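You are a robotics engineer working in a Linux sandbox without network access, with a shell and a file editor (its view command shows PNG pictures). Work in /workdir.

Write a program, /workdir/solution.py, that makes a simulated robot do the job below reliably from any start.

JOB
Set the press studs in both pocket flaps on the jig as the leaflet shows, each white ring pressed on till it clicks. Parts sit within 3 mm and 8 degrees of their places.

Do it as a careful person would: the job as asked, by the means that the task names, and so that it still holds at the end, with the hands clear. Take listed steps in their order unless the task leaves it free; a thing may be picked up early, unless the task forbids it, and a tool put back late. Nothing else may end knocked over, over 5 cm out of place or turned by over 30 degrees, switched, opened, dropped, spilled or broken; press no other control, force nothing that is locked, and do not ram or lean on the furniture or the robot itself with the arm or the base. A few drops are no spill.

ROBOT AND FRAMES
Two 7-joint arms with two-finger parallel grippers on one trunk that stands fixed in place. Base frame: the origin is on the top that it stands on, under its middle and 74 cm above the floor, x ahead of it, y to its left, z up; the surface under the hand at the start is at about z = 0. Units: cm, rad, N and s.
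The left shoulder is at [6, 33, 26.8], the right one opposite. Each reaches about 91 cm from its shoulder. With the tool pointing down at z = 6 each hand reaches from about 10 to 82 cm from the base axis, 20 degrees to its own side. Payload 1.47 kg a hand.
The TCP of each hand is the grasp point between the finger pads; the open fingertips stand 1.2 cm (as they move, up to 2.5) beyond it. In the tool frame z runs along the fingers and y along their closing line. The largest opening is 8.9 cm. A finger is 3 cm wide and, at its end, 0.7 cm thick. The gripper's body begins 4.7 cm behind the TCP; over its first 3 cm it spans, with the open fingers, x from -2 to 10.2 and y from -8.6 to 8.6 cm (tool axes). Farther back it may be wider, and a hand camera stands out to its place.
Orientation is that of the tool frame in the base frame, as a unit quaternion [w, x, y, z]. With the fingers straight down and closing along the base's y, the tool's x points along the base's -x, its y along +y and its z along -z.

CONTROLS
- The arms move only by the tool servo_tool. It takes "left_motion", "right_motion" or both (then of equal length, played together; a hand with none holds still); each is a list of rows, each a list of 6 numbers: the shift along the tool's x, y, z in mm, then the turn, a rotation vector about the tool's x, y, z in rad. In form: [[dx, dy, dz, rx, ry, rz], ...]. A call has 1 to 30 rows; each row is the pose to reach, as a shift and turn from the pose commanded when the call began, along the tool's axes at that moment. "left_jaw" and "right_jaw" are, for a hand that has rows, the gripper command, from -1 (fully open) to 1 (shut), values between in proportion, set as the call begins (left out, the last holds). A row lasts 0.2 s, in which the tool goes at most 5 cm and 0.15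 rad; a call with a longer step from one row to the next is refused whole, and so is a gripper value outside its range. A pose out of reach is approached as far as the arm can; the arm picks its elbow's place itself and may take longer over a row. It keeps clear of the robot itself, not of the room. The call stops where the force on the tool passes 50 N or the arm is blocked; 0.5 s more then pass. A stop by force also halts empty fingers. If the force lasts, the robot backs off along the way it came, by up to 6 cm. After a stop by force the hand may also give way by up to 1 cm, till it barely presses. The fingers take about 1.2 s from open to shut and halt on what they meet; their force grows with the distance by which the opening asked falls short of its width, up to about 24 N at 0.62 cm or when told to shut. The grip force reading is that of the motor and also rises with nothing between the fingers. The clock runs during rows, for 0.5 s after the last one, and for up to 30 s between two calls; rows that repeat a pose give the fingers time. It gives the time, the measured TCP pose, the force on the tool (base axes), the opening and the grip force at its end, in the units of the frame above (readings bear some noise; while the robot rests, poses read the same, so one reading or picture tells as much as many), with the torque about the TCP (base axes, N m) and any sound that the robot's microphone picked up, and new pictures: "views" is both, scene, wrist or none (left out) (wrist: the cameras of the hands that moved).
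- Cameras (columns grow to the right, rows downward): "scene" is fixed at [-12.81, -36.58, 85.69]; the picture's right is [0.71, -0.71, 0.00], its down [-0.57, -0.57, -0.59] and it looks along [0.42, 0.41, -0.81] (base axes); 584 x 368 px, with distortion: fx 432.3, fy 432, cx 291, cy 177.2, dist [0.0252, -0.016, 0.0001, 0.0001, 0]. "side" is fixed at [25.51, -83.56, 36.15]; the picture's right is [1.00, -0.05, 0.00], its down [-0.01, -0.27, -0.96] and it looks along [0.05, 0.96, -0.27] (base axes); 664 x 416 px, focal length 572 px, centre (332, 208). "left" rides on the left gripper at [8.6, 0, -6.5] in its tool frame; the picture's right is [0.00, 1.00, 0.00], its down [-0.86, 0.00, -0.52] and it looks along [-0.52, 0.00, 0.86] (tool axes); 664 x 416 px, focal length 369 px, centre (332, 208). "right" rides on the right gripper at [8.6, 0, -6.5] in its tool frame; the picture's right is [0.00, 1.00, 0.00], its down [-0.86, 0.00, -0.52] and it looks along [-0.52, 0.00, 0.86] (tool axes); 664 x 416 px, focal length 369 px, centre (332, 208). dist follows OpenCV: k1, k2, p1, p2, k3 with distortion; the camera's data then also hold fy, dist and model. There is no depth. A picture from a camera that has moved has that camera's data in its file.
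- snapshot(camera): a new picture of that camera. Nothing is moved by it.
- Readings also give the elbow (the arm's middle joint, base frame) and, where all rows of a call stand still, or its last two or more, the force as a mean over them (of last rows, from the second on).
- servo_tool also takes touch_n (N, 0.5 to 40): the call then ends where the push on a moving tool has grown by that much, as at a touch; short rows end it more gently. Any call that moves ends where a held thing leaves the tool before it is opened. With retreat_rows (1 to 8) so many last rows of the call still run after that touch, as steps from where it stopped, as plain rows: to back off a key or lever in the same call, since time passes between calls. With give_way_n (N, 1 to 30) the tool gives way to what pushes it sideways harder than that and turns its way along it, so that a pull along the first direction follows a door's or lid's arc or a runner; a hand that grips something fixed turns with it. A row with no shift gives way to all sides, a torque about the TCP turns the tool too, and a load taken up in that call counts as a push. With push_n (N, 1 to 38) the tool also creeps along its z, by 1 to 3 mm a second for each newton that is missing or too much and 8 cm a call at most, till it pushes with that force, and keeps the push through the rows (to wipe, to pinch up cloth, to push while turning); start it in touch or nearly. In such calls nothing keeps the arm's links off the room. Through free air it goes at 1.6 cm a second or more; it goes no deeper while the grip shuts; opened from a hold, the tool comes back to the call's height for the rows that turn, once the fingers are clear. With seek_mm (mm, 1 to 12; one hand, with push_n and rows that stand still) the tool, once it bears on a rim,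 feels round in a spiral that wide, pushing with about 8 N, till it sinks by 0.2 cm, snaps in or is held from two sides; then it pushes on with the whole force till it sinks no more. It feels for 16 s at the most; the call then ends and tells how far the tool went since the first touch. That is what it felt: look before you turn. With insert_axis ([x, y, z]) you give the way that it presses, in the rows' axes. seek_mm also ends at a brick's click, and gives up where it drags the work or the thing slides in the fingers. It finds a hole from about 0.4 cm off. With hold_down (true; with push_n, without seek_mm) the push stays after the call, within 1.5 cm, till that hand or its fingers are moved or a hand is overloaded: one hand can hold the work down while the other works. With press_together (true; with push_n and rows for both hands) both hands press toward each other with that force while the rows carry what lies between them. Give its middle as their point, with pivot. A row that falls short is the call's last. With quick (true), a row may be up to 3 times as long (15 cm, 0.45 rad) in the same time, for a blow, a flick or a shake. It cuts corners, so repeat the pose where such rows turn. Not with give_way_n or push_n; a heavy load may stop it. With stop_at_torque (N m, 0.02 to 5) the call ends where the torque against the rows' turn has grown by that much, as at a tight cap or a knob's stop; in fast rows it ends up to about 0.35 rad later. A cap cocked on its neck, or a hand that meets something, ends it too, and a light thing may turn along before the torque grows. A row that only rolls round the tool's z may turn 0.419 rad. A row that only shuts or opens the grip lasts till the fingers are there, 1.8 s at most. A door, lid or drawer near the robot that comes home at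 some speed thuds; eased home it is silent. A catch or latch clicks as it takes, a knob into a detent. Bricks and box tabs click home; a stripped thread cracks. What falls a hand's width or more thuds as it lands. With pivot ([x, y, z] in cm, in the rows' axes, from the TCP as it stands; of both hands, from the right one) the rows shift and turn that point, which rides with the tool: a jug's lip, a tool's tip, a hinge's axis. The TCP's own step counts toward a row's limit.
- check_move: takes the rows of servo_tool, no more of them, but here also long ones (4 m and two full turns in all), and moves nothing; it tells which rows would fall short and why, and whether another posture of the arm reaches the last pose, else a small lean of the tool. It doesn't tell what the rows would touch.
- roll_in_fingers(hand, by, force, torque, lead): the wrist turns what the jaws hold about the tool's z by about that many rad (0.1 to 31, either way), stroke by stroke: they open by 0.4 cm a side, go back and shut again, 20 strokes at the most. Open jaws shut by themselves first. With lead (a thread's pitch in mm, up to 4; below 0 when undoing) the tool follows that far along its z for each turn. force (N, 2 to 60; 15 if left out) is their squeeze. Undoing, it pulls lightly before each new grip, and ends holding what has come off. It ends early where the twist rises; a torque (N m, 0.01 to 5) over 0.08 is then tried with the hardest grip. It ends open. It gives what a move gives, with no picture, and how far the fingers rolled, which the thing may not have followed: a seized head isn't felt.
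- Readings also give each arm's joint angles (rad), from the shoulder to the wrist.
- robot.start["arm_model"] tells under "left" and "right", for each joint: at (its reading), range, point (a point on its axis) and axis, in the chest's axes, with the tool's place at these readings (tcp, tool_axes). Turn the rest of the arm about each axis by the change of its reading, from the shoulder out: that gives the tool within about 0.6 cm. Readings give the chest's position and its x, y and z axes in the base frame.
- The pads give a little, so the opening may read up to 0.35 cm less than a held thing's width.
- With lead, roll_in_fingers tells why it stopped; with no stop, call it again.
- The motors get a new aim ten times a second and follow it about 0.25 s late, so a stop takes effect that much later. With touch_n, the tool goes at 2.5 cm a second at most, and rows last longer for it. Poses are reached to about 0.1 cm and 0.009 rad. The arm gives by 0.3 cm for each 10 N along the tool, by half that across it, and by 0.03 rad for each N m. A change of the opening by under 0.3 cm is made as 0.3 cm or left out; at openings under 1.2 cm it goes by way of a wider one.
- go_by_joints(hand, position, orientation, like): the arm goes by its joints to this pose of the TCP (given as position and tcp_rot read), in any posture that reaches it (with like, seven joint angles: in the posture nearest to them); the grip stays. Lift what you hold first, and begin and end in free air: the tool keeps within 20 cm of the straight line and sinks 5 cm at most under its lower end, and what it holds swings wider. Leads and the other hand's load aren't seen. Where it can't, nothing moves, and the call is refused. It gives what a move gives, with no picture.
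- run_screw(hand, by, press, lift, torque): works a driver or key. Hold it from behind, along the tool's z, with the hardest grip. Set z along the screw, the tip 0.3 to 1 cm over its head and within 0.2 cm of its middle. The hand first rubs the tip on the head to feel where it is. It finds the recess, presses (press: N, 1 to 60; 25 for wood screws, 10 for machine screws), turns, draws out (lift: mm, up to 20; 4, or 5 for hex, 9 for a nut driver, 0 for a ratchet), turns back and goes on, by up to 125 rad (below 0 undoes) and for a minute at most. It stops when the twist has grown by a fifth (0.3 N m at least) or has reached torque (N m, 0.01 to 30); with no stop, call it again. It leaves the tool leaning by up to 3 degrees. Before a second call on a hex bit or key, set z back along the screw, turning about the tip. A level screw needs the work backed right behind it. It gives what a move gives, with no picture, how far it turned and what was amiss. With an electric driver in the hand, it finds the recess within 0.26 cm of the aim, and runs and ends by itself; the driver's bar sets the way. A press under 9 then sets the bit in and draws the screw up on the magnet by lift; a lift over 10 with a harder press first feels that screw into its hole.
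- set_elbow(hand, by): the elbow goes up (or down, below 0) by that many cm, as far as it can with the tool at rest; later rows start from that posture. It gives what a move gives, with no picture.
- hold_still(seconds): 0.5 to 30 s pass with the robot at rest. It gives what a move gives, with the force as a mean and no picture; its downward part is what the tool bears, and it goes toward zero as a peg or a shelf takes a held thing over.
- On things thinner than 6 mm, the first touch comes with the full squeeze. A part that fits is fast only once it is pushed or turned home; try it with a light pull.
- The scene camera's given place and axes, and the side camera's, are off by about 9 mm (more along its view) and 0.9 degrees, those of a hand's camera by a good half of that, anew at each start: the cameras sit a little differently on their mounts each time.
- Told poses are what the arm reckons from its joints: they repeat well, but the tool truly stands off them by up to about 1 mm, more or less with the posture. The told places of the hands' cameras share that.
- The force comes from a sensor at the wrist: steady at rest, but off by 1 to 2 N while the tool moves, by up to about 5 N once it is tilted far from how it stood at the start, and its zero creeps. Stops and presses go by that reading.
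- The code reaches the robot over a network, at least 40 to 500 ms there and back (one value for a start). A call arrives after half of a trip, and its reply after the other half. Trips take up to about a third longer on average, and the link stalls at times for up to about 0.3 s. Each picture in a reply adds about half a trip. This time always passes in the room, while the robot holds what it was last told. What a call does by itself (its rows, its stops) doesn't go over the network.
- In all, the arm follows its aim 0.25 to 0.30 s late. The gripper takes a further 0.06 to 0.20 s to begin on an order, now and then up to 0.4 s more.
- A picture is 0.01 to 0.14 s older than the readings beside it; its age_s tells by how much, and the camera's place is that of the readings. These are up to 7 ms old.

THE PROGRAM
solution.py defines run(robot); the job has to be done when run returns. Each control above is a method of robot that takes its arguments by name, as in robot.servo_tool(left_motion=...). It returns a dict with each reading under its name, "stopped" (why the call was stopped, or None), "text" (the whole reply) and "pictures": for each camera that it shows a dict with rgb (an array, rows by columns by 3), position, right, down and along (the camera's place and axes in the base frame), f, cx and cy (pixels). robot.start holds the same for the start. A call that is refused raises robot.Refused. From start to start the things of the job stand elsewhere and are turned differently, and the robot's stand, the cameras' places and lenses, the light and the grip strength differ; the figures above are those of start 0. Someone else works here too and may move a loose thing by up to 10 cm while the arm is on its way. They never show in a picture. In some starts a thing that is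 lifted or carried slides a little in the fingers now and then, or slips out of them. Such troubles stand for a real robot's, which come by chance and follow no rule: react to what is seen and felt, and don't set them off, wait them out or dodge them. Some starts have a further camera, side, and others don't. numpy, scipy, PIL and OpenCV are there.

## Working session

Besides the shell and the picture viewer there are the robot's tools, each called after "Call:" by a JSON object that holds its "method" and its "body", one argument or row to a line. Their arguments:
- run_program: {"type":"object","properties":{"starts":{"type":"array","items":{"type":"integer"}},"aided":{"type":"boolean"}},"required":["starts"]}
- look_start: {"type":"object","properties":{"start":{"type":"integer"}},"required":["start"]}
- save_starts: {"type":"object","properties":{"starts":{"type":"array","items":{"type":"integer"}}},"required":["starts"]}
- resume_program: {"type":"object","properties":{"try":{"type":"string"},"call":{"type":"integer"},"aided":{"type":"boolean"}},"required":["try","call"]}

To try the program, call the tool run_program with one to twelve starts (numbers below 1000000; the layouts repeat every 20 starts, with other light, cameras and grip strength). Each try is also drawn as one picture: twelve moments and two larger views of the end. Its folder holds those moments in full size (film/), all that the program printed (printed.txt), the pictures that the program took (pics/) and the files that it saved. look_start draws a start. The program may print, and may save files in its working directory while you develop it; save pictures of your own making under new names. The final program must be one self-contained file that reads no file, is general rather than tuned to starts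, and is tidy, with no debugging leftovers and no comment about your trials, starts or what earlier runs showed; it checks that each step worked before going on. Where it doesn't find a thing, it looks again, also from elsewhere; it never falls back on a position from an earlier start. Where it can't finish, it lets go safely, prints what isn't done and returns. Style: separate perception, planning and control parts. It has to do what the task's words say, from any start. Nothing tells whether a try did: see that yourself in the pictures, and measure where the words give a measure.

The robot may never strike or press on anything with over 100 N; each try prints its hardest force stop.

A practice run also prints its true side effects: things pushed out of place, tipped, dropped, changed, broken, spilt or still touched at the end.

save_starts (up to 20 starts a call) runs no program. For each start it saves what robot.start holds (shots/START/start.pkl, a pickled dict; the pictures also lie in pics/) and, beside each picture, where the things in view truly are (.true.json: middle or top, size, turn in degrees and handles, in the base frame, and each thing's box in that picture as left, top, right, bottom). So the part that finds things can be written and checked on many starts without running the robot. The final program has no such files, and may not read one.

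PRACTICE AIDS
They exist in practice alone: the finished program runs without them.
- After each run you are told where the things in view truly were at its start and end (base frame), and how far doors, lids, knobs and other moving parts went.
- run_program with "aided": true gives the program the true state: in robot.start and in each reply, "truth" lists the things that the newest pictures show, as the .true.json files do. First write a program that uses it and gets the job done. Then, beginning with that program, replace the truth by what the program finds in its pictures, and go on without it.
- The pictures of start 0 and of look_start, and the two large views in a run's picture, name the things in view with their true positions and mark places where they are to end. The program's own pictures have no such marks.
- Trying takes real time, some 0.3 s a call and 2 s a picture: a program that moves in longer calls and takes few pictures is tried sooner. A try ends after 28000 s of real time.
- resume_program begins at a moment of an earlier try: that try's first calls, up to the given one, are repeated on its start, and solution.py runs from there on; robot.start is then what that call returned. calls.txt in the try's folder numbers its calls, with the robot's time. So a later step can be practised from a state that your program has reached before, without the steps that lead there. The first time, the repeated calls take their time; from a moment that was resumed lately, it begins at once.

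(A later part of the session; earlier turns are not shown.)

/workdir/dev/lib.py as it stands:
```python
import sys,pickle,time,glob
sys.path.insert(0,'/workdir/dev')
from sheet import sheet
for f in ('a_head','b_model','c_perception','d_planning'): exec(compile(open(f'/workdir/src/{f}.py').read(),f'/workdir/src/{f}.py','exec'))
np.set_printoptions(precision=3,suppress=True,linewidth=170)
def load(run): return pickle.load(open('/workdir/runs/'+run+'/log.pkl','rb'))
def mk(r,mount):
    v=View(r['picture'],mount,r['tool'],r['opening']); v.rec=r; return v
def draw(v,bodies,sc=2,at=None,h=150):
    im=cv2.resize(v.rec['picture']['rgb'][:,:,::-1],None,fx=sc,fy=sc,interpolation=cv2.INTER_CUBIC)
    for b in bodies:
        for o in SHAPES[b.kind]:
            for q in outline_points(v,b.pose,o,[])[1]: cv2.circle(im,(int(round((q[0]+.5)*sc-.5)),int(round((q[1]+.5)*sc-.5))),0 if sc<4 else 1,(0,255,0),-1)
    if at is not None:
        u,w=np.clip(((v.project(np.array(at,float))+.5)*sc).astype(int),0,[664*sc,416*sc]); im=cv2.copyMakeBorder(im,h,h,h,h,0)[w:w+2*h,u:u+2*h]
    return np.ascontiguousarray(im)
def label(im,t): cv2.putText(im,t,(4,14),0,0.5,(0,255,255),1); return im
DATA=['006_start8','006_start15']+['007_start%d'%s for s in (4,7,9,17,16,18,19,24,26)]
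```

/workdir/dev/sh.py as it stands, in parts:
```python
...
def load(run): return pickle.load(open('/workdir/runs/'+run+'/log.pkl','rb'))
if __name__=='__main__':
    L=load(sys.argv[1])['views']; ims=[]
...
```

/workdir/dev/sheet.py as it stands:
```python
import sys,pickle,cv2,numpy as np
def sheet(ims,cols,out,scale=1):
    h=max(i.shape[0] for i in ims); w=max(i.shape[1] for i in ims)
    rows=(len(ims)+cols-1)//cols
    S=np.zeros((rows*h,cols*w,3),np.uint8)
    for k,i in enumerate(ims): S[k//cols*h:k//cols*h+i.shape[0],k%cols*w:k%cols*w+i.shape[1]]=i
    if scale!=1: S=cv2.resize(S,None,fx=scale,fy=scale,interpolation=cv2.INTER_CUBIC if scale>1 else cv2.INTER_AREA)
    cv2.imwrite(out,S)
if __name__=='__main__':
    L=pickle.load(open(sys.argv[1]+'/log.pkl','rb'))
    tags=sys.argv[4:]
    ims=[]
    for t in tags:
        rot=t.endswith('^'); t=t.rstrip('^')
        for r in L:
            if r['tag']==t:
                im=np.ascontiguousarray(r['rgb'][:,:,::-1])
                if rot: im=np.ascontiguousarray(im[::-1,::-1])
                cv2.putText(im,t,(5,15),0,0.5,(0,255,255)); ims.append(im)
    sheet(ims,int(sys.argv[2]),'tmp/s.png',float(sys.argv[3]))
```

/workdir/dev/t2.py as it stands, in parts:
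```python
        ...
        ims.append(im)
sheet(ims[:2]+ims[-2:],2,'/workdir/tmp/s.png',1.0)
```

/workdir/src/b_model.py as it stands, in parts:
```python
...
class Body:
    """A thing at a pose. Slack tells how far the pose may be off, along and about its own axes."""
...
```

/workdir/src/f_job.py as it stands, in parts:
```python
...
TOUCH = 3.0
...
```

View /workdir/runs/009_start0/film.png

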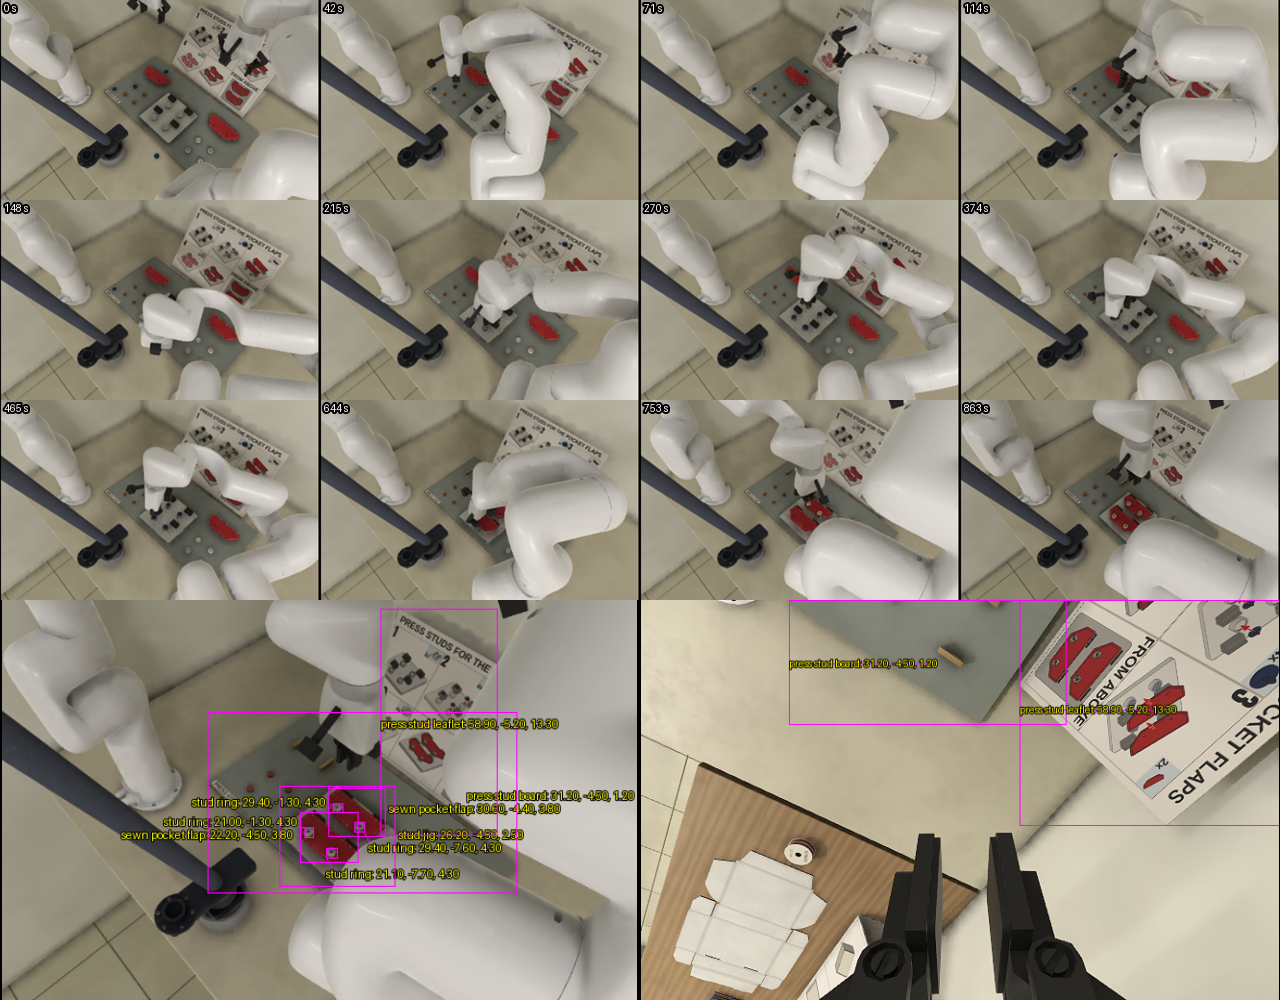

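```bash
cd /workdir && cat > dev/tr.sh <<'E'
#!/bin/bash
# usage: tr.sh RUN from to  (call numbers)
awk -v a=$2 -v b=$3 '$1>=a && $1<=b' /workdir/runs/$1/trace.txt | sed -e 's/ yaw -\?0 tilt 0.0 sup 0.00//g' -e 's/stopped in row \([0-9]*\) ([a-z]* hand): the force on the tool changed.*/TOUCH r\1/' -e 's/ el \[[^]]*\]//' -e 's/  */ /g' | cut -c1-${4:-170}
E
chmod +x dev/tr.sh; grep -n '!!\|REFUSED\|check:' runs/009_start0/trace.txt | cut -c1-200; dev/tr.sh 009_start2 190 240
```

```text
143:135   233     check: right hand would fall short: row 9, 10 (row 9: joint 1 at its end (1 is at the shoulder); short by 0.3 cm and 0.0 rad; another posture of the arm reac
144:136   233     check: right hand would fall short: row 10 (row 10: joint 1 at its end (1 is at the shoulder); short by 2.6 cm and 0.052 rad; another posture of the arm reac
145:137   233     check: right hand would fall short: row 10 (row 10: joint 1 at its end (1 is at the shoulder); short by 2.3 cm and 0.052 rad; another posture of the arm reac
146:138   233     check: right hand would fall short: row 10 (row 10: joint 1 at its end (1 is at the shoulder); short by 2.1 cm and 0.052 rad; another posture of the arm reac
147:139   233     check: right hand would fall short: row 9, 10 (row 9: joint 1 at its end (1 is at the shoulder); short by 0.6 cm and 0.017 rad; another posture of the arm re
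148:140   233     check: right hand would fall short: row 10 (row 10: joint 1 at its end (1 is at the shoulder); short by 2.0 cm and 0.052 rad; another posture of the arm reac
149:141   233     check: right hand would fall short: row 10 (row 10: joint 1 at its end (1 is at the shoulder); short by 1.8 cm and 0.052 rad; another posture of the arm reac
150:142   233     check: right hand would fall short: row 10 (row 10: joint 1 at its end (1 is at the shoulder); short by 1.8 cm and 0.07 rad; another posture of the arm reach
151:143   233     check: right hand would fall short: row 10 (row 10: joint 1 at its end (1 is at the shoulder); short by 1.7 cm and 0.07 rad; another posture of the arm reach
152:144   233     check: right hand would fall short: row 10 (row 10: joint 1 at its end (1 is at the shoulder); short by 1.6 cm and 0.07 rad; another posture of the arm reach
153:145   233     check: right hand would fall short: row 9, 10 (row 9: joint 1 at its end (1 is at the shoulder); short by 1.0 cm and 0.035 rad; another posture of the arm re
154:146   233     check: right hand would fall short: row 10 (row 10: joint 1 at its end (1 is at the shoulder); short by 1.6 cm and 0.087 rad; another posture of the arm reac
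155:147   233     check: right hand would fall short: row 10 (row 10: joint 1 at its end (1 is at the shoulder); short by 1.6 cm and 0.105 rad; another posture of the arm reac
156:148   233     check: right hand would fall short: row 10 (row 10: joint 1 at its end (1 is at the shoulder); short by 1.6 cm and 0.105 rad; another posture of the arm reac
157:149   233     check: right hand would fall short: row 10 (row 10: joint 1 at its end (1 is at the shoulder); short by 1.6 cm and 0.122 rad; another posture of the arm reac
158:150   233     check: right hand would fall short: row 10 (row 10: joint 1 at its end (1 is at the shoulder); short by 1.7 cm and 0.122 rad; another posture of the arm reac
159:151   233     check: right hand would fall short: row 9, 10 (row 9: joint 1 at its end (1 is at the shoulder); short by 1.5 cm and 0.052 rad; another posture of the arm re
160:152   233     check: right hand would fall short: row 10 (row 10: joint 1 at its end (1 is at the shoulder); short by 1.7 cm and 0.157 rad; another posture of the arm reac
161:153   233     check: right hand would fall short: row 10 (row 10: joint 1 at its end (1 is at the shoulder); short by 1.8 cm and 0.175 rad; another posture of the arm reac
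162:154   233     check: right hand would fall short: row 10 (row 10: joint 1 at its end (1 is at the shoulder); short by 1.8 cm and 0.192 rad; another posture of the arm reac
163:157   246     !! look_closely Setback('a pose was out of reach')
164:157   246    !! take Setback('a pose was out of reach')
165:157   246   !! fetch Setback('a pose was out of reach')
166:157   246  !! work_on Setback('a pose was out of reach')
252:237   378   !! carry_over Setback('stopped in row 5 (right hand): the held thing left the tool; the commanded pose is now the measured one')
253:237   378  !! work_on Setback('stopped in row 5 (right hand): the held thing left the tool; the commanded pose is now the measured one')
274:257   406     !! pick Setback('stopped in row 7 (right hand): the held thing left the tool; the commanded pose is now the measured one')
275:257   406    !! take Setback('stopped in row 7 (right hand): the held thing left the tool; the commanded pose is now the measured one')
276:257   406   !! fetch Setback('stopped in row 7 (right hand): the held thing left the tool; the commanded pose is now the measured one')
277:257   406  !! work_on Setback('stopped in row 7 (right hand): the held thing left the tool; the commanded pose is now the measured one')
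303:278   438   !! carry_over Setback('stopped in row 13 (right hand): the held thing left the tool; the commanded pose is now the measured one')
304:278   438  !! work_on Setback('stopped in row 13 (right hand): the held thing left the tool; the commanded pose is now the measured one')
358:342   543    !! take Setback('there is no room to take a cap')
359:342   543   !! fetch Setback('there is no room to take a cap')
360:342   543  !! work_on Setback('there is no room to take a cap')
190 302 -> True
190 302 grip [-0.04 0. 2.35] axis [ 0. 0. -1.]
190 302 -> <ring [ 31.66 -14.99 1.89] yaw 90 tilt 1.0 sup 0.98>
190 302 carry_over the far left ring -0.35
192 304 truth [('cap', [34.4, 3.7, 4.0], 0), ('ring', [34.4, 3.6, 6.6], 0)]
192 304 refind [v54] <ring [34.37 3.61 6.63] yaw -20 tilt 1.8 sup 0.56> step [ 0.02 -0.02 -0.01 -0. -0.03 0. ]
192 304 -> v54
192 304 grip [-0.05 -0.02 2.36] axis [ 0.03 0. -1. ]
192 304 refind [v54] <prong [34.32 3.7 3.55] yaw 0 tilt 0.0 sup 0.92> step [-0.02 -0.01 0. 0. 0. 0. ]
192 304 lower_to [34.28 3.73 6.64] y-20 l-0 1.40 0.20
194 310 servo_tool right [34.32, 3.78, 6.77] F [0.0, -0.2, 1.5] w 1.88 27.0 TOUCH r18
194 310 -> 0.13
195 312 servo_tool right [34.42, 3.87, 6.44] F [-4.0, -5.6, 16.1] w 1.84 26.5 None snap
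196 313 let_go 
197 314 servo_tool right [34.38, 3.83, 6.44] F [-0.3, -0.2, 0.2] w 2.75 0.0 None 
198 316 inspect_jig 
203 324 fit [v55 v56] [<jig [31.14 0.5 0. ] yaw 0 tilt 0.0 sup 0.98> <flap [35.53 0.53 3.74] yaw -0 tilt 0.0 sup 0.76> <flap [27.19 0.39 3.74] yaw 0 tilt 0.0 sup 0.73>]
203 324 refind [v55 v56] <flap [35.52 0.52 3.79] yaw -0 tilt 1.2 sup 0.74> step [-0.03 0. 0.05 0. -0.02 -0.01]
203 324 refind [v55 v56] <flap [27.2 0.39 3.81] yaw 0 tilt 0.5 sup 0.77> step [ 0.04 -0.09 0.07 0. 0.01 -0. ]
203 324 state ccccffr--- jig [31.14 0.5 0. ] y0 l0 mount [-0.27 0.08 1.05 -0.49 -0.37 0.42]
203 324 work_on the far right ring
203 324 refind [v55 v56] <ring [34.16 -2.72 4.41] yaw 0 tilt 2.9 sup 0.09> step [-0.19 -0.04 -0.07 -0.05 0.02 0. ]
203 324 fetch ring
206 328 spot_loose v57 -> [<ring [ 25.75 -21.05 1.89] yaw -0 tilt 0.0 sup 0.79> <ring [ 31.72 -21.05 1.89] yaw -0 tilt 0.0 sup 0.76> <ring [ 25.75 -14.99 1.89] yaw -0 til
206 328 take <ring [ 25.75 -14.99 1.89] yaw -0 tilt 0.0 sup 0.81>
206 328 use right
206 328 look_closely <ring [ 25.75 -14.99 1.89] yaw -0 tilt 0.0 sup 0.81>
212 336 -> <ring [ 25.67 -15.01 1.82] yaw 90 tilt 1.6 sup 0.97>
213 336 pick <ring [ 25.67 -15.01 1.82] yaw 90 tilt 1.6 sup 0.97> <grasp [ 25.67 -15.01 4.15] y-60 l-0 open 3.0 cost 0.0>
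215 338 truth [('ring', [25.7, -15.0, 1.9], 0)]
215 338 refind [v60] <ring [ 25.7 -15.03 1.82] yaw 90 tilt 1.6 sup 0.99> step [-0.02 -0.03 0. -0. 0. 0. ]
217 343 servo_tool right [25.69, -15.04, 4.12] F [-0.3, -0.1, 0.7] w 1.88 26.9 None 
218 345 -> True
218 345 grip [0. 0. 2.3] axis [ 0. 0. -1.]
218 345 -> <ring [ 25.67 -15.01 1.82] yaw 90 tilt 1.6 sup 0.97>
218 345 carry_over the far right ring -1.05
220 348 truth [('cap', [34.4, -2.7, 4.0], 0), ('ring', [34.4, -2.7, 6.7], 1)]
220 348 refind [v61] <ring [34.38 -2.7 6.68] yaw -60 tilt 1.3 sup 0.60> step [ 0.04 -0.01 0.02 0. -0.01 0. ]
220 348 -> v61
220 348 grip [-0.04 -0.01 2.28] axis [ 0.01 0. -1. ]
220 348 refind [v61] <prong [34.32 -2.66 3.55] yaw 0 tilt 0.0 sup 1.00> step [-0.03 0.03 0. 0. 0. -0. ]
220 348 lower_to [34.31 -2.62 6.56] y-60 l-0 1.40 0.20
222 353 servo_tool right [34.35, -2.58, 6.63] F [0.0, -0.3, 1.7] w 1.88 26.7 TOUCH r17
222 353 -> 0.07
223 355 servo_tool right [34.43, -2.57, 6.45] F [-4.6, -5.9, 18.4] w 1.88 26.6 None snap
224 356 let_go 
225 358 servo_tool right [34.4, -2.6, 6.44] F [-0.4, -0.2, 0.2] w 2.79 0.0 None 
226 359 inspect_jig 
231 367 fit [v62 v63] [<jig [31.14 0.51 0. ] yaw 0 tilt 0.0 sup 0.98> <flap [35.53 0.58 3.74] yaw -0 tilt 0.0 sup 0.82> <flap [27.2 0.39 3.74] yaw 0 tilt 0.0 sup 0.71>]
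231 367 refind [v62 v63] <flap [35.51 0.58 3.82] yaw -0 tilt 0.5 sup 0.70> step [-0.05 0.05 0.08 -0. -0.01 -0.01]
231 367 refind [v62 v63] <flap [27.21 0.4 3.83] yaw 0 tilt 1.3 sup 0.86> step [ 0.05 -0.09 0.09 0. 0.02 -0. ]
231 367 state ccccffrr-- jig [31.14 0.51 0. ] y0 l0 mount [-0.27 0.08 1.05 -0.49 -0.37 0.42]
231 367 work_on the near left ring
231 367 refind [v62 v63] <ring [25.72 3.79 4.15] yaw 0 tilt 5.1 sup 0.11> step [-0.21 0.11 -0.33 -0.04 -0.08 -0. ]
231 367 fetch ring
234 370 spot_loose v64 -> [<ring [ 25.8 -21.08 1.89] yaw -0 tilt 0.0 sup 0.76> <ring [ 31.78 -21. 1.89] yaw -0 tilt 0.0 sup 0.79>]
234 370 take <ring [ 31.78 -21. 1.89] yaw -0 tilt 0.0 sup 0.79>
234 370 use right
234 370 look_closely <ring [ 31.78 -21. 1.89] yaw -0 tilt 0.0 sup 0.79>
240 378 -> <ring [ 31.69 -21. 1.86] yaw 90 tilt 1.2 sup 0.98>
```

```bash
cd /workdir && dev/tr.sh 009_start0 118 134 200 | grep -v 'refind.*v.* v'; dev/tr.sh 009_start0 155 375 190 | grep -v 'refind \[v[0-9]* v\| fit \|check:\| use right\|fetch cap\|^[0-9]* [0-9]* take\|-> True\|-> v'
```

```text
119 203 servo_tool right [18.53, 22.66, 3.82] F [-0.4, 0.0, 0.0] w 0.49 22.0 None 
120 205 -> True
120 205 grip [0.81 0. 2.65] axis [ 0. 0. -1.]
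120 205 -> <cap [19.35 22.79 1.18] yaw -0 tilt 0.5 sup 1.00>
120 205 carry_over the near right cap 0.00
123 215 truth [('cap', [21.2, -7.7, 6.8], 0)]
123 215 refind [v33] <cap [21.2 -7.72 6.43] yaw -0 tilt 0.1 sup 0.50> step [ 0.09 0. 0. 0. 0. -0. ]
123 215 -> v33
123 215 grip [0.73 0. 2.64] axis [-0. -0. -1.]
123 215 lower_to [21.82 -7.68 6.19] y0 l-0 0.80 0.40
125 219 servo_tool right [21.85, -7.67, 6.34] F [-0.4, 0.3, 0.3] w 0.49 21.7 TOUCH r9
125 219 -> 0.15
125 219 let_go 
126 220 servo_tool right [21.87, -7.66, 6.35] F [-0.3, 0.5, 0.1] w 1.41 0.1 None 
127 222 inspect_jig 
131 228 fit [v34 v35] [<jig [26.25 -4.49 0. ] yaw 0 tilt 0.0 sup 0.91>]
131 228 state cccc------ jig [26.25 -4.49 0. ] y0 l0 mount [-0.25 0.46 -0.34 -0.4 0.8 0.59]
131 228 work_on the far flap
131 228 fetch flap
134 233 spot_loose v36 -> [<flap [ 37.32 -23.49 2.4 ] yaw 177 tilt 0.0 sup 1.05> <flap [37.17 14.59 2.4 ] yaw 3 tilt 0.0 sup 1.06> <ring [ 20.73 -26.08 1.89] yaw -0 tilt 0.0 sup 0.76> <ring [ 26.71 -2
134 233 take <flap [37.17 14.59 2.4 ] yaw 3 tilt 0.0 sup 1.06>
134 233 use right
134 233 look_closely <flap [37.17 14.59 2.4 ] yaw 3 tilt 0.0 sup 1.06>
157 246 !! look_closely Setback('a pose was out of reach')
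157 246 !! take Setback('a pose was out of reach')
157 246 !! fetch Setback('a pose was out of reach')
157 246 !! work_on Setback('a pose was out of reach')
157 246 inspect_jig 
161 255 state cc-c------ jig [26.29 -4.48 0. ] y0 l0 mount [-0.25 0.46 -0.34 -0.4 0.8 0.59]
161 255 work_on the near left cap
164 259 spot_loose v39 -> [<cap [21.02 -1.33 3.75]> <flap [ 37.3 -23.48 2.4 ] yaw 177 tilt 0.0 sup 1.05> <flap [37.23 14.6 2.4 ] yaw 3 tilt 0.0 sup 1.06> <ring [ 20.78 -26.05 1.89] yaw -0 ti
164 259 look_closely <cap [21.02 -1.33 3.75]>
172 272 -> <cap [21.01 -1.25 3.68] yaw 91 tilt 4.0 sup 0.93>
173 272 pick <cap [21.01 -1.25 3.68] yaw 91 tilt 4.0 sup 0.93> <grasp [21.25 -1.98 6.37] y-70 l-0 open 1.6 cost 0.0>
175 274 truth [('cap', [21.0, -1.3, 4.0], 0)]
175 274 refind [v42] <cap [20.99 -1.25 3.68] yaw 91 tilt 4.0 sup 0.79> step [ 0. 0.02 -0. 0. 0. -0. ]
177 279 servo_tool right [21.26, -1.99, 6.38] F [0.0, 0.1, 0.1] w 0.49 22.0 None 
178 281 grip [0.77 0. 2.71] axis [ 0. 0. -1.]
178 281 -> <cap [21.01 -1.25 3.68] yaw 91 tilt 4.0 sup 0.93>
178 281 carry_over the near left cap 0.00
182 289 truth [('cap', [21.1, -1.3, 6.3], 1)]
182 289 refind [v43] <cap [20.98 -1.26 6.27] yaw -0 tilt 0.4 sup 1.00> step [-0.08 0.01 -0. 0. -0. 0. ]
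182 289 grip [0.85 0.01 2.71] axis [ 0. 0. -1.]
182 289 lower_to [21.94 -1.3 6.26] y0 l-0 0.80 0.40
184 293 servo_tool right [21.9, -1.3, 6.76] F [-0.5, 0.3, 0.1] w 0.49 22.0 TOUCH r7
184 293 -> 0.50
184 293 let_go 
185 294 servo_tool right [21.9, -1.3, 6.76] F [-0.1, 0.3, -0.2] w 1.41 0.1 None 
186 296 inspect_jig 
190 303 state cc-c------ jig [26.28 -4.48 0. ] y0 l0 mount [-0.25 0.46 -0.34 -0.4 0.8 0.59]
190 303 work_on the near left cap
193 307 spot_loose v46 -> [<cap [21.06 -1.32 3.75]> <flap [ 37.3 -23.5 2.4] yaw 177 tilt 0.0 sup 1.05> <flap [37.23 14.58 2.4 ] yaw 3 tilt 0.0 sup 1.06> <ring [ 20.76 -26.03 1.89] yaw -0 til
193 307 look_closely <cap [21.06 -1.32 3.75]>
201 320 -> <cap [21.06 -1.24 3.63] yaw 0 tilt 6.5 sup 0.90>
202 320 pick <cap [21.06 -1.24 3.63] yaw 0 tilt 6.5 sup 0.90> <grasp [21.39 -1.92 6.32] y-60 l-0 open 1.6 cost 0.0>
204 322 truth [('cap', [21.1, -1.3, 4.0], 0)]
204 322 refind [v49] <cap [21.1 -1.23 3.63] yaw 0 tilt 6.5 sup 0.80> step [ 0.04 0.01 0. -0. -0. 0. ]
206 327 servo_tool right [21.42, -1.9, 6.36] F [-0.3, 0.3, 0.0] w 0.49 22.0 None 
207 329 grip [0.74 0. 2.73] axis [ 0. 0. -1.]
207 329 -> <cap [21.06 -1.24 3.63] yaw 0 tilt 6.5 sup 0.90>
207 329 carry_over the near left cap 0.00
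211 336 truth [('cap', [21.0, -1.3, 6.6], 0)]
211 336 refind [v50] <cap [21.08 -1.3 6.24] yaw 0 tilt 0.2 sup 0.75> step [ 0.06 0. 0. -0. 0. -0. ]
211 336 grip [0.68 0. 2.73] axis [-0. 0. -1.]
211 336 lower_to [21.76 -1.29 6.28] y0 l-0 0.80 0.40
213 341 servo_tool right [21.78, -1.32, 6.39] F [-0.4, 0.2, 0.7] w 0.49 22.1 TOUCH r10
213 341 -> 0.11
213 341 let_go 
214 342 servo_tool right [21.78, -1.32, 6.38] F [-0.5, 0.1, 0.2] w 1.41 0.0 None 
215 344 inspect_jig 
219 350 state cc-c------ jig [26.3 -4.48 0. ] y0 l0 mount [-0.25 0.46 -0.34 -0.4 0.8 0.59]
219 350 work_on the near left cap
222 355 spot_loose v53 -> [<cap [21.06 -1.31 3.75]> <flap [ 37.33 -23.49 2.4 ] yaw 177 tilt 0.0 sup 1.05> <flap [37.24 14.61 2.4 ] yaw 3 tilt 0.0 sup 1.06> <ring [ 20.76 -26.03 1.89] yaw -0 
222 355 look_closely <cap [21.06 -1.31 3.75]>
230 367 -> <cap [21.04 -1.25 3.64] yaw -46 tilt 4.7 sup 0.88>
231 367 pick <cap [21.04 -1.25 3.64] yaw -46 tilt 4.7 sup 0.88> <grasp [21.39 -1.95 6.33] y-60 l-0 open 1.6 cost 0.0>
233 369 truth [('cap', [21.0, -1.3, 4.0], 0)]
233 369 refind [v56] <cap [21.06 -1.27 3.64] yaw -46 tilt 4.7 sup 0.64> step [ 0.02 0. 0. -0. -0. 0. ]
235 374 servo_tool right [21.4, -1.89, 6.37] F [-0.2, 0.1, 0.1] w 0.49 22.2 None 
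236 376 grip [0.71 0. 2.73] axis [ 0. 0. -1.]
236 376 -> <cap [21.04 -1.25 3.64] yaw -46 tilt 4.7 sup 0.88>
236 376 carry_over the near left cap 0.00
237 378 servo_tool right [26.29, -4.5, 12.62] F [-0.1, 0.0, -0.2] w 0.0 19.1 stopped in row 5 (right hand): the held thing left the tool; the commanded pose is now the measured one 
237 378 !! carry_over Setback('stopped in row 5 (right hand): the held thing left the tool; the commanded pose is now the measured one')
237 378 !! work_on Setback('stopped in row 5 (right hand): the held thing left the tool; the commanded pose is now the measured one')
237 378 let_go 
238 380 servo_tool right [26.28, -4.5, 12.61] F [-0.2, 0.1, -0.2] w 1.41 0.1 None 
238 380 inspect_jig 
242 386 state cc-------- jig [26.28 -4.49 0. ] y0 l0 mount [-0.25 0.46 -0.34 -0.4 0.8 0.59]
242 386 work_on the near left cap
245 389 spot_loose v59 -> [<cap [25.64 -3.76 2.55]> <cap [21.1 -7.67 3.75]> <flap [ 37.32 -23.49 2.4 ] yaw 177 tilt 0.0 sup 1.05> <flap [37.24 14.61 2.4 ] yaw 3 tilt 0.0 sup 1.06> <ring [ 20
245 389 look_closely <cap [25.64 -3.76 2.55]>
251 397 -> <cap [25.7 -3.71 2.68] yaw -0 tilt 3.1 sup 1.00>
252 397 pick <cap [25.7 -3.71 2.68] yaw -0 tilt 3.1 sup 1.00> <grasp [26.24 -4.34 5.37] y-50 l-0 open 1.6 cost 0.0>
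254 399 truth [('cap', [25.7, -3.8, 3.0], 0)]
254 399 refind [v62] <cap [25.74 -3.73 2.68] yaw -0 tilt 3.1 sup 1.00> step [ 0.04 -0.02 -0. 0. -0. 0. ]
256 404 servo_tool right [26.31, -4.38, 5.3] F [0.1, 0.6, -0.3] w 0.49 21.7 None 
257 406 servo_tool right [26.32, -4.31, 9.71] F [-0.2, 0.3, -0.1] w 0.0 19.3 stopped in row 7 (right hand): the held thing left the tool; the commanded pose is now the measured one 
257 406 !! pick Setback('stopped in row 7 (right hand): the held thing left the tool; the commanded pose is now the measured one')
257 406 !! take Setback('stopped in row 7 (right hand): the held thing left the tool; the commanded pose is now the measured one')
257 406 !! fetch Setback('stopped in row 7 (right hand): the held thing left the tool; the commanded pose is now the measured one')
257 406 !! work_on Setback('stopped in row 7 (right hand): the held thing left the tool; the commanded pose is now the measured one')
257 406 let_go 
258 407 servo_tool right [26.31, -4.31, 9.69] F [-0.2, 0.2, -0.2] w 1.41 0.0 None 
258 407 inspect_jig 
262 414 state cc-c------ jig [26.29 -4.48 0. ] y0 l0 mount [-0.25 0.46 -0.34 -0.4 0.8 0.59]
262 414 work_on the near left cap
265 417 spot_loose v65 -> [<cap [25.4 -3.5 2.55]> <flap [ 37.32 -23.49 2.4 ] yaw 177 tilt 0.0 sup 1.05> <flap [37.22 14.6 2.4 ] yaw 4 tilt 0.0 sup 1.06> <ring [ 20.76 -26.02 1.89] yaw -0 til
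265 417 look_closely <cap [25.4 -3.5 2.55]>
271 425 -> <cap [25.52 -3.52 2.56] yaw -0 tilt 1.5 sup 1.00>
272 425 pick <cap [25.52 -3.52 2.56] yaw -0 tilt 1.5 sup 1.00> <grasp [26.05 -4.14 5.25] y-50 l-0 open 1.6 cost 0.0>
274 427 truth [('cap', [25.4, -3.5, 3.0], 0)]
274 427 refind [v68] <cap [25.53 -3.54 2.56] yaw -0 tilt 1.5 sup 1.00> step [ 0.01 -0.01 -0. 0. -0. 0. ]
276 432 servo_tool right [26.07, -4.17, 5.25] F [0.1, 0.4, 0.0] w 0.49 22.2 None 
277 434 grip [0.84 0. 2.69] axis [ 0. 0. -1.]
277 434 -> <cap [25.52 -3.52 2.56] yaw -0 tilt 1.5 sup 1.00>
277 434 carry_over the near left cap 0.00
278 438 servo_tool right [21.95, -1.26, 8.99] F [0.3, -0.2, 0.0] w 0.0 19.3 stopped in row 13 (right hand): the held thing left the tool; the commanded pose is now the measured one 
278 438 !! carry_over Setback('stopped in row 13 (right hand): the held thing left the tool; the commanded pose is now the measured one')
278 438 !! work_on Setback('stopped in row 13 (right hand): the held thing left the tool; the commanded pose is now the measured one')
278 438 let_go 
279 439 servo_tool right [21.95, -1.26, 8.99] F [0.2, 0.0, 0.0] w 1.41 0.2 None 
279 439 inspect_jig 
283 446 state cc-c------ jig [26.29 -4.48 0. ] y0 l0 mount [-0.25 0.46 -0.34 -0.4 0.8 0.59]
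283 446 work_on the near left cap
286 450 spot_loose v71 -> [<cap [21.08 -1.27 3.75]> <flap [ 37.31 -23.44 2.4 ] yaw 177 tilt 0.0 sup 1.05> <flap [37.25 14.65 2.4 ] yaw 3 tilt 0.0 sup 1.06> <ring [ 20.77 -26.02 1.89] yaw -0 
286 450 look_closely <cap [21.08 -1.27 3.75]>
294 463 -> <cap [21.06 -1.24 3.64] yaw 0 tilt 5.0 sup 0.88>
295 463 pick <cap [21.06 -1.24 3.64] yaw 0 tilt 5.0 sup 0.88> <grasp [21.41 -1.93 6.34] y-60 l-0 open 1.6 cost 0.0>
297 465 truth [('cap', [21.0, -1.3, 4.0], 0)]
297 465 refind [v74] <cap [21.07 -1.23 3.64] yaw 0 tilt 5.0 sup 0.75> step [ 0.01 0.01 0. 0. -0. -0. ]
299 470 servo_tool right [21.42, -1.94, 6.33] F [0.2, 0.3, -0.4] w 0.49 21.8 None 
300 472 grip [0.77 0. 2.69] axis [ 0. 0. -1.]
300 472 -> <cap [21.06 -1.24 3.64] yaw 0 tilt 5.0 sup 0.88>
300 472 carry_over the near left cap 0.00
304 480 truth [('cap', [21.1, -1.3, 6.6], 1)]
304 480 refind [v75] <cap [21.14 -1.26 6.27] yaw -0 tilt 0.3 sup 0.75> step [ 0.06 0. 0. 0. 0. -0. ]
304 480 grip [0.72 0. 2.69] axis [-0. -0. -1.]
304 480 lower_to [21.8 -1.29 6.24] y0 l-0 0.80 0.40
306 484 servo_tool right [21.81, -1.27, 6.33] F [0.3, 0.3, 0.4] w 0.49 22.4 TOUCH r12
306 484 -> 0.09
306 484 let_go 
307 486 servo_tool right [21.81, -1.27, 6.32] F [0.2, 0.5, -0.1] w 1.41 0.1 None 
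308 488 inspect_jig 
312 494 state cc-c------ jig [26.27 -4.47 0. ] y0 l0 mount [-0.25 0.46 -0.34 -0.4 0.8 0.59]
312 494 work_on the near left cap
315 499 spot_loose v78 -> [<cap [21.07 -1.28 3.75]> <flap [ 37.31 -23.47 2.4 ] yaw 177 tilt 0.0 sup 1.05> <flap [37.23 14.63 2.4 ] yaw 3 tilt 0.0 sup 1.06> <ring [ 20.75 -25.96 1.89] yaw -0 
315 499 look_closely <cap [21.07 -1.28 3.75]>
323 511 -> <cap [21.08 -1.24 3.58] yaw 41 tilt 166.9 sup 0.88>
323 511 use left
325 518 go_by_joints right [38.02, -26.97, 49.97] F [0.4, 0.1, -0.4] w 1.67 0.1 None 
326 520 go_by_joints left [26.18, -4.48, 21.97] F [0.5, -0.4, -0.1] w 8.89 0.1 None 
336 537 look_closely <cap [21.07 -1.28 3.75]>
342 543 -> <cap [20.97 -1.24 3.6 ] yaw 91 tilt 177.4 sup 0.95>
342 543 !! take Setback('there is no room to take a cap')
342 543 !! fetch Setback('there is no room to take a cap')
342 543 !! work_on Setback('there is no room to take a cap')
342 543 inspect_jig 
346 555 state cccc------ jig [26.14 -4.44 0. ] y0 l0 mount [-0.13 0.38 -0.01 -0.29 -0.43 -0.58]
346 555 work_on the far flap
346 555 fetch flap
349 558 spot_loose v90 -> [<flap [37.09 14.58 2.4 ] yaw 3 tilt 0.0 sup 1.06> <flap [ 37.14 -23.46 2.4 ] yaw 177 tilt 0.0 sup 1.05> <ring [ 26.57 -25.91 1.89] yaw -0 tilt 0.0 sup 0.77> <ring 
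351 565 go_by_joints left [38.0, 27.0, 49.97] F [0.2, -0.4, -0.2] w 1.6 0.0 None 
352 567 go_by_joints right [26.13, -4.44, 22.01] F [0.0, 0.1, -0.1] w 1.67 0.1 None 
356 573 look_closely <flap [37.09 14.58 2.4 ] yaw 3 tilt 0.0 sup 1.06>
362 581 -> <flap [37.24 14.51 2.45] yaw 3 tilt 1.0 sup 0.97>
363 581 pick <flap [37.24 14.51 2.45] yaw 3 tilt 1.0 sup 0.97> <grasp [37.27 14.5 4.01] y-87 l0 open 7.2 cost 0.0>
365 584 truth [('flap', [37.2, 14.5, 2.4], 0)]
365 584 refind [v95] <flap [37.25 14.51 2.46] yaw 3 tilt 1.0 sup 0.96> step [ 0. 0. 0.01 -0. -0. -0. ]
367 590 servo_tool right [37.23, 14.46, 3.99] F [0.0, 0.3, 0.0] w 5.93 6.6 None 
368 592 grip [0.04 0. 1.53] axis [ 0. -0. -1.]
368 592 -> <flap [37.24 14.51 2.45] yaw 3 tilt 1.0 sup 0.97>
368 592 carry_over the far flap -1.57
370 595 truth [('flap', [30.6, -4.5, 7.4], 1)]
370 595 refind [v96] <flap [30.67 -4.56 7.34] yaw 0 tilt 0.4 sup 0.82> step [ 0.06 -0.06 -0.09 -0. -0.01 -0. ]
370 595 grip [-0.02 0.06 1.62] axis [ 0. -0.01 -1. ]
370 595 lower_to [30.6 -4.48 5.36] y-90 l0 1.60 0.10
372 602 servo_tool right [30.56, -4.44, 5.37] F [0.3, 0.4, 0.6] w 5.93 7.0 TOUCH r18
372 602 -> 0.01
372 602 let_go 
373 603 servo_tool right [30.56, -4.44, 5.37] F [0.2, 0.4, 0.2] w 6.76 0.1 None 
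374 605 inspect_jig 
```

```bash
cd /workdir && grep 'refind \[v[0-9]* v' runs/009_start0/trace.txt | awk '$1>=131 && $1<=222' | cut -c1-130 | sed 's/  */ /g'; cat > dev/t1.py <<'E'
from lib import *
L=load('009_start0')['views']
ims=[];ims2=[]
for k in (33,37,38,40,41,42,43,50):
    v=mk(L[k],L[k]['mount'])
    at=(21.0,-1.3,3.8) if k not in (33,43,50) else L[k]['bodies'][0][1][:3,3]
    bs=[Body(b[0],b[1]) for b in L[k].get('bodies',[])]
    sc=5 if k not in (33,43,50) else 3
    ims.append(label(draw(v,[],sc,at,165),str(k)))
    v.rec=dict(picture=dict(rgb=np.repeat(np.clip(v.channels['blue']*200+60,0,255).astype(np.uint8)[:,:,None],3,2)))
    ims2.append(draw(v,bs,sc,at,165))
sheet(ims[:4]+ims2[:4]+ims[4:]+ims2[4:],4,'/workdir/tmp/s.png',1.0)
E
cd dev && python3 t1.py
```

```text
131 228 refind [v34 v35] <cap [29.4 -1.26 3.61] yaw 0 tilt 2.0 sup 0.93> step [-0.05 0.02 0.06 -0.01 -0.03 0. ]
131 228 refind [v34 v35] <cap [29.5 -7.64 3.59] yaw 0 tilt 3.7 sup 0.94> step [ 0.04 0.04 0.04 -0. -0.06 0. ]
131 228 refind [v34 v35] <cap [20.99 -1.3 3.72] yaw 0 tilt 1.5 sup 0.74> step [-0.05 0. 0.17 0.01 -0.02 0. ]
131 228 refind [v34 v35] <cap [21.13 -7.66 3.66] yaw 0 tilt 1.0 sup 0.93> step [ 0.07 0.05 0.11 -0.02 0.01 0. ]
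161 255 refind [v37 v38] <cap [29.46 -1.24 3.59] yaw 0 tilt 2.1 sup 0.98> step [-0.03 0.03 0.04 -0.02 -0.03 -0. ]
161 255 refind [v37 v38] <cap [29.56 -7.65 3.58] yaw 0 tilt 3.6 sup 0.99> step [ 0.06 0.02 0.03 -0.01 -0.06 -0. ]
161 255 refind [v37 v38] <cap [21.02 -1.29 3.76] yaw 0 tilt 2.2 sup 0.77> step [-0.06 0. 0.21 0.02 -0.03 -0. ]
161 255 refind [v37 v38] <cap [21.16 -7.66 3.64] yaw 0 tilt 1.1 sup 0.85> step [ 0.06 0.03 0.09 -0.02 0. -0. ]
190 303 refind [v44 v45] <cap [29.44 -1.24 3.6 ] yaw 0 tilt 2.4 sup 0.99> step [-0.04 0.03 0.05 -0.02 -0.04 0. ]
190 303 refind [v44 v45] <cap [29.53 -7.64 3.59] yaw 0 tilt 3.4 sup 0.98> step [ 0.04 0.03 0.04 -0.02 -0.06 -0. ]
190 303 refind [v44 v45] <cap [21.11 -1.28 3.76] yaw 0 tilt 2.1 sup 0.76> step [ 0.03 0.01 0.21 -0.01 0.03 -0. ]
190 303 refind [v44 v45] <cap [21.15 -7.66 3.66] yaw 0 tilt 1.4 sup 0.89> step [ 0.06 0.03 0.11 -0.02 0.01 0. ]
219 350 refind [v51 v52] <cap [29.45 -1.25 3.61] yaw 0 tilt 2.1 sup 0.96> step [-0.05 0.02 0.06 -0.01 -0.03 0. ]
219 350 refind [v51 v52] <cap [29.54 -7.64 3.6 ] yaw 0 tilt 3.2 sup 0.99> step [ 0.03 0.03 0.05 -0.01 -0.06 -0. ]
219 350 refind [v51 v52] <cap [21.1 -1.29 3.83] yaw 0 tilt 1.9 sup 0.70> step [ 0.01 0.01 0.28 -0.01 0.03 0. ]
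219 350 refind [v51 v52] <cap [21.16 -7.65 3.68] yaw 0 tilt 1.0 sup 0.85> step [ 0.06 0.05 0.13 -0.02 -0.01 -0. ]
```

View /workdir/tmp/s.png

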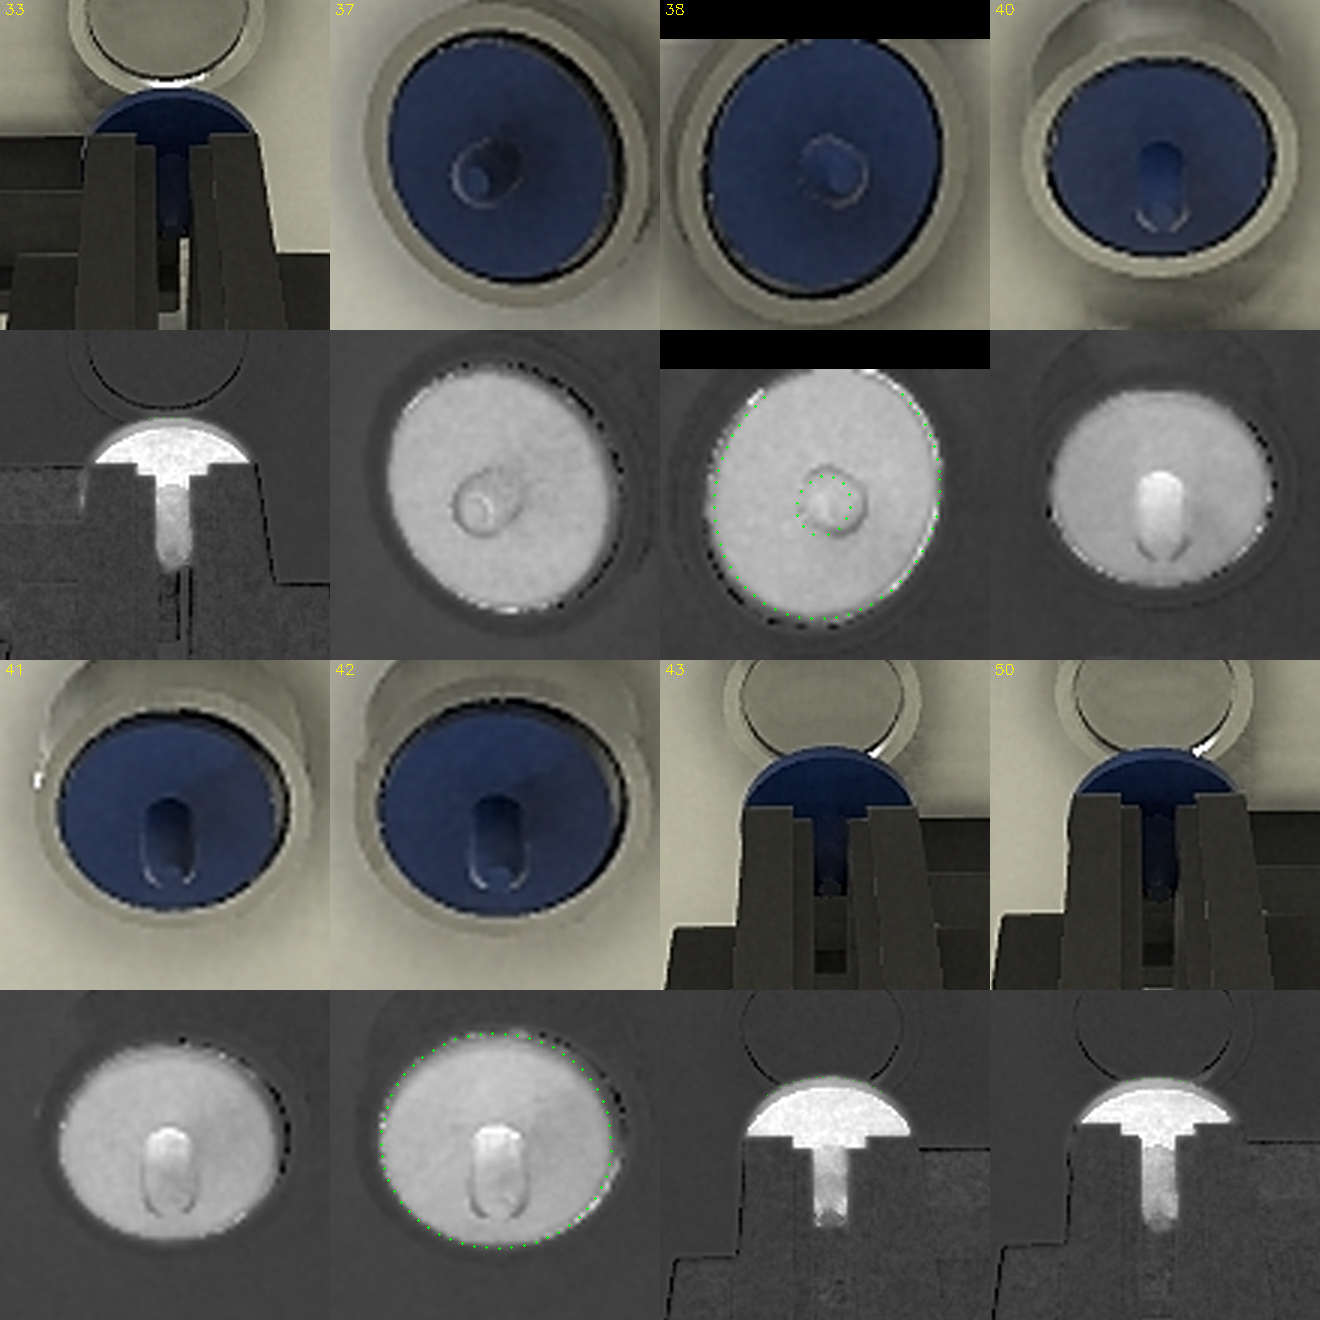

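```bash
cd /workdir && python3 - <<'E'
import pickle,glob
s=pickle.load(open(sorted(glob.glob('shots/*/start.pkl'))[0],'rb'))
m=s['arm_model']['right']
print([(j['range']) for j in (m['joints'] if isinstance(m,dict) else m)])
m=s['arm_model']['left']
print([(j['range']) for j in (m['joints'] if isinstance(m,dict) else m)])
E
grep ' el ' runs/009_start0/trace.txt | awk '{printf "%s:",$1; for(i=1;i<=NF;i++){ if($i=="el") printf "%s%s%s ",$(i+1),$(i+2),$(i+3)}}' | cut -c1-1500; echo
cat > dev/t3.py <<'E'
import lib
from lib import *
def blue_variant(v,off,clip):
    rgb=v.rec['picture']['rgb'].astype(np.float32)
    lg=np.log(rgb+8); ok=v.clear>0
    # grey reference: median colour of the pixels that are not strongly red
    grey=np.median(rgb[ok&(v.channels['red']<0.4)],axis=0)
    r,g,b=np.log(rgb/grey+off).transpose(2,0,1)
    return np.minimum(b-(r+g)/2,clip)
if __name__=='__main__':
    rows=[]
    for run,ks in (('009_start0',(37,38,41,43)),('009_start2',(11,10)),):
        L=load(run)['views']
        for k in ks:
            v=mk(L[k],L[k]['mount'])
            at=(21.0,-1.3,3.8) if run=='009_start0' else (34.4,3.7,3.8)
            if L[k]['tag']=='carry_over': at=L[k]['bodies'][0][1][:3,3]
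            sc=3 if L[k]['tag']!='carry_over' else 2
            row=[draw(v,[],sc,at,110)]
            pic=v.rec
            for off,clip in ((0.06,0.45),(0.15,0.35),(0.3,0.25),(0.3,1)):
                v.rec=pic; ch=blue_variant(v,off,clip)
                print(k,off,np.percentile(ch[v.channels['blue']>0.4],[10,50,90]),np.percentile(ch[v.channels['blue']<0.2],[1,50,99.9])) if clip==1 else 0
                v.rec=dict(picture=dict(rgb=np.repeat(np.clip(ch/min(clip,.6)*190+60,0,255).astype(np.uint8)[:,:,None],3,2)))
                row.append(draw(v,[],sc,at,110))
            rows+=row
    sheet(rows,5,'/workdir/tmp/s.png',1.0)
E
cd dev && python3 t3.py
```

```text
1:[1.3,34.7,56.11] 2:[16.5,-29.99,54.49] 30:[16.9,-17.92,50.0] 35:[11.2,-27.79,55.59] 36:[11.2,-27.79,55.59] 55:[20.59,-16.4,46.7] 60:[7.9,-30.63,56.4] 61:[7.9,-30.63,56.4] 88:[24.6,-50.3,42.19] 96:[33.6,-42.1,33.3] 97:[33.6,-42.1,33.3] 119:[-2.39,-10.32,44.11] 125:[14.62,-40.7,54.31] 126:[14.62,-40.7,54.31] 177:[33.5,-42.81,32.61] 184:[34.31,-41.99,28.7] 185:[34.31,-41.99,28.7] 206:[33.8,-42.71,31.11] 213:[34.41,-41.9,27.39] 214:[34.41,-41.9,27.39] 235:[33.99,-42.51,29.9] 237:[32.4,-46.2,30.99] 238:[32.4,-46.2,30.99] 256:[32.6,-46.4,26.2] 257:[32.8,-45.89,27.7] 258:[32.8,-45.89,27.7] 276:[32.7,-46.09,27.2] 278:[34.61,-41.29,27.69] 279:[34.61,-41.29,27.69] 299:[34.1,-42.6,28.72] 306:[34.52,-41.41,25.52] 307:[34.49,-41.4,25.58] 325:[1.39,-34.6,56.18] 326:[6.5,31.81,56.5] 351:[1.3,34.58,56.18] 352:[2.1,-38.19,55.81] 367:[14.11,-13.91,48.21] 372:[9.79,-28.0,55.9] 373:[9.79,-28.0,55.9] 392:[9.6,-33.32,56.28] 397:[7.51,-31.31,56.5] 398:[7.51,-31.31,56.5] 417:[2.79,-38.01,55.99] 422:[9.9,-27.62,55.79] 423:[9.99,-27.41,55.79] 425:[9.99,-27.41,55.79] 445:[-2.1,-37.59,55.1] 450:[7.2,-31.11,56.48] 451:[7.6,-30.8,56.42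] 453:[7.6,-30.8,56.42] 464:[1.29,-34.59,56.19] 465:[6.5,31.81,56.52] 482:[12.51,15.0,49.6] 487:[7.89,28.39,56.21] 488:[8.1,28.22,56.1] 490:[8.1,28.22,56.1] 511:[6.7,9.89,45.6] 516:[7.4,23.09,54.91] 517:[7.4,22.89,54.82] 519:[7.4,22.89,54.82] 

37 0.3 [0.287 0.344 0.403] [-0.318  0.005  0.094]
38 0.3 [0.299 0.389 0.442] [-0.35   0.001  0.069]
41 0.3 [0.281 0.35  0.423] [-0.058  0.028  0.156]
43 0.3 [0.283 0.36  0.506] [-0.306  0.002  0.117]
11 0.3 [0.284 0.319 0.354] [-0.337 -0.005  0.065]
10 0.3 [0.235 0.399 0.504] [-0.322 -0.002  0.075]Traceback (most recent call last):
  File "<stdin>", line 4, in <module>
KeyError: 'joints'
```

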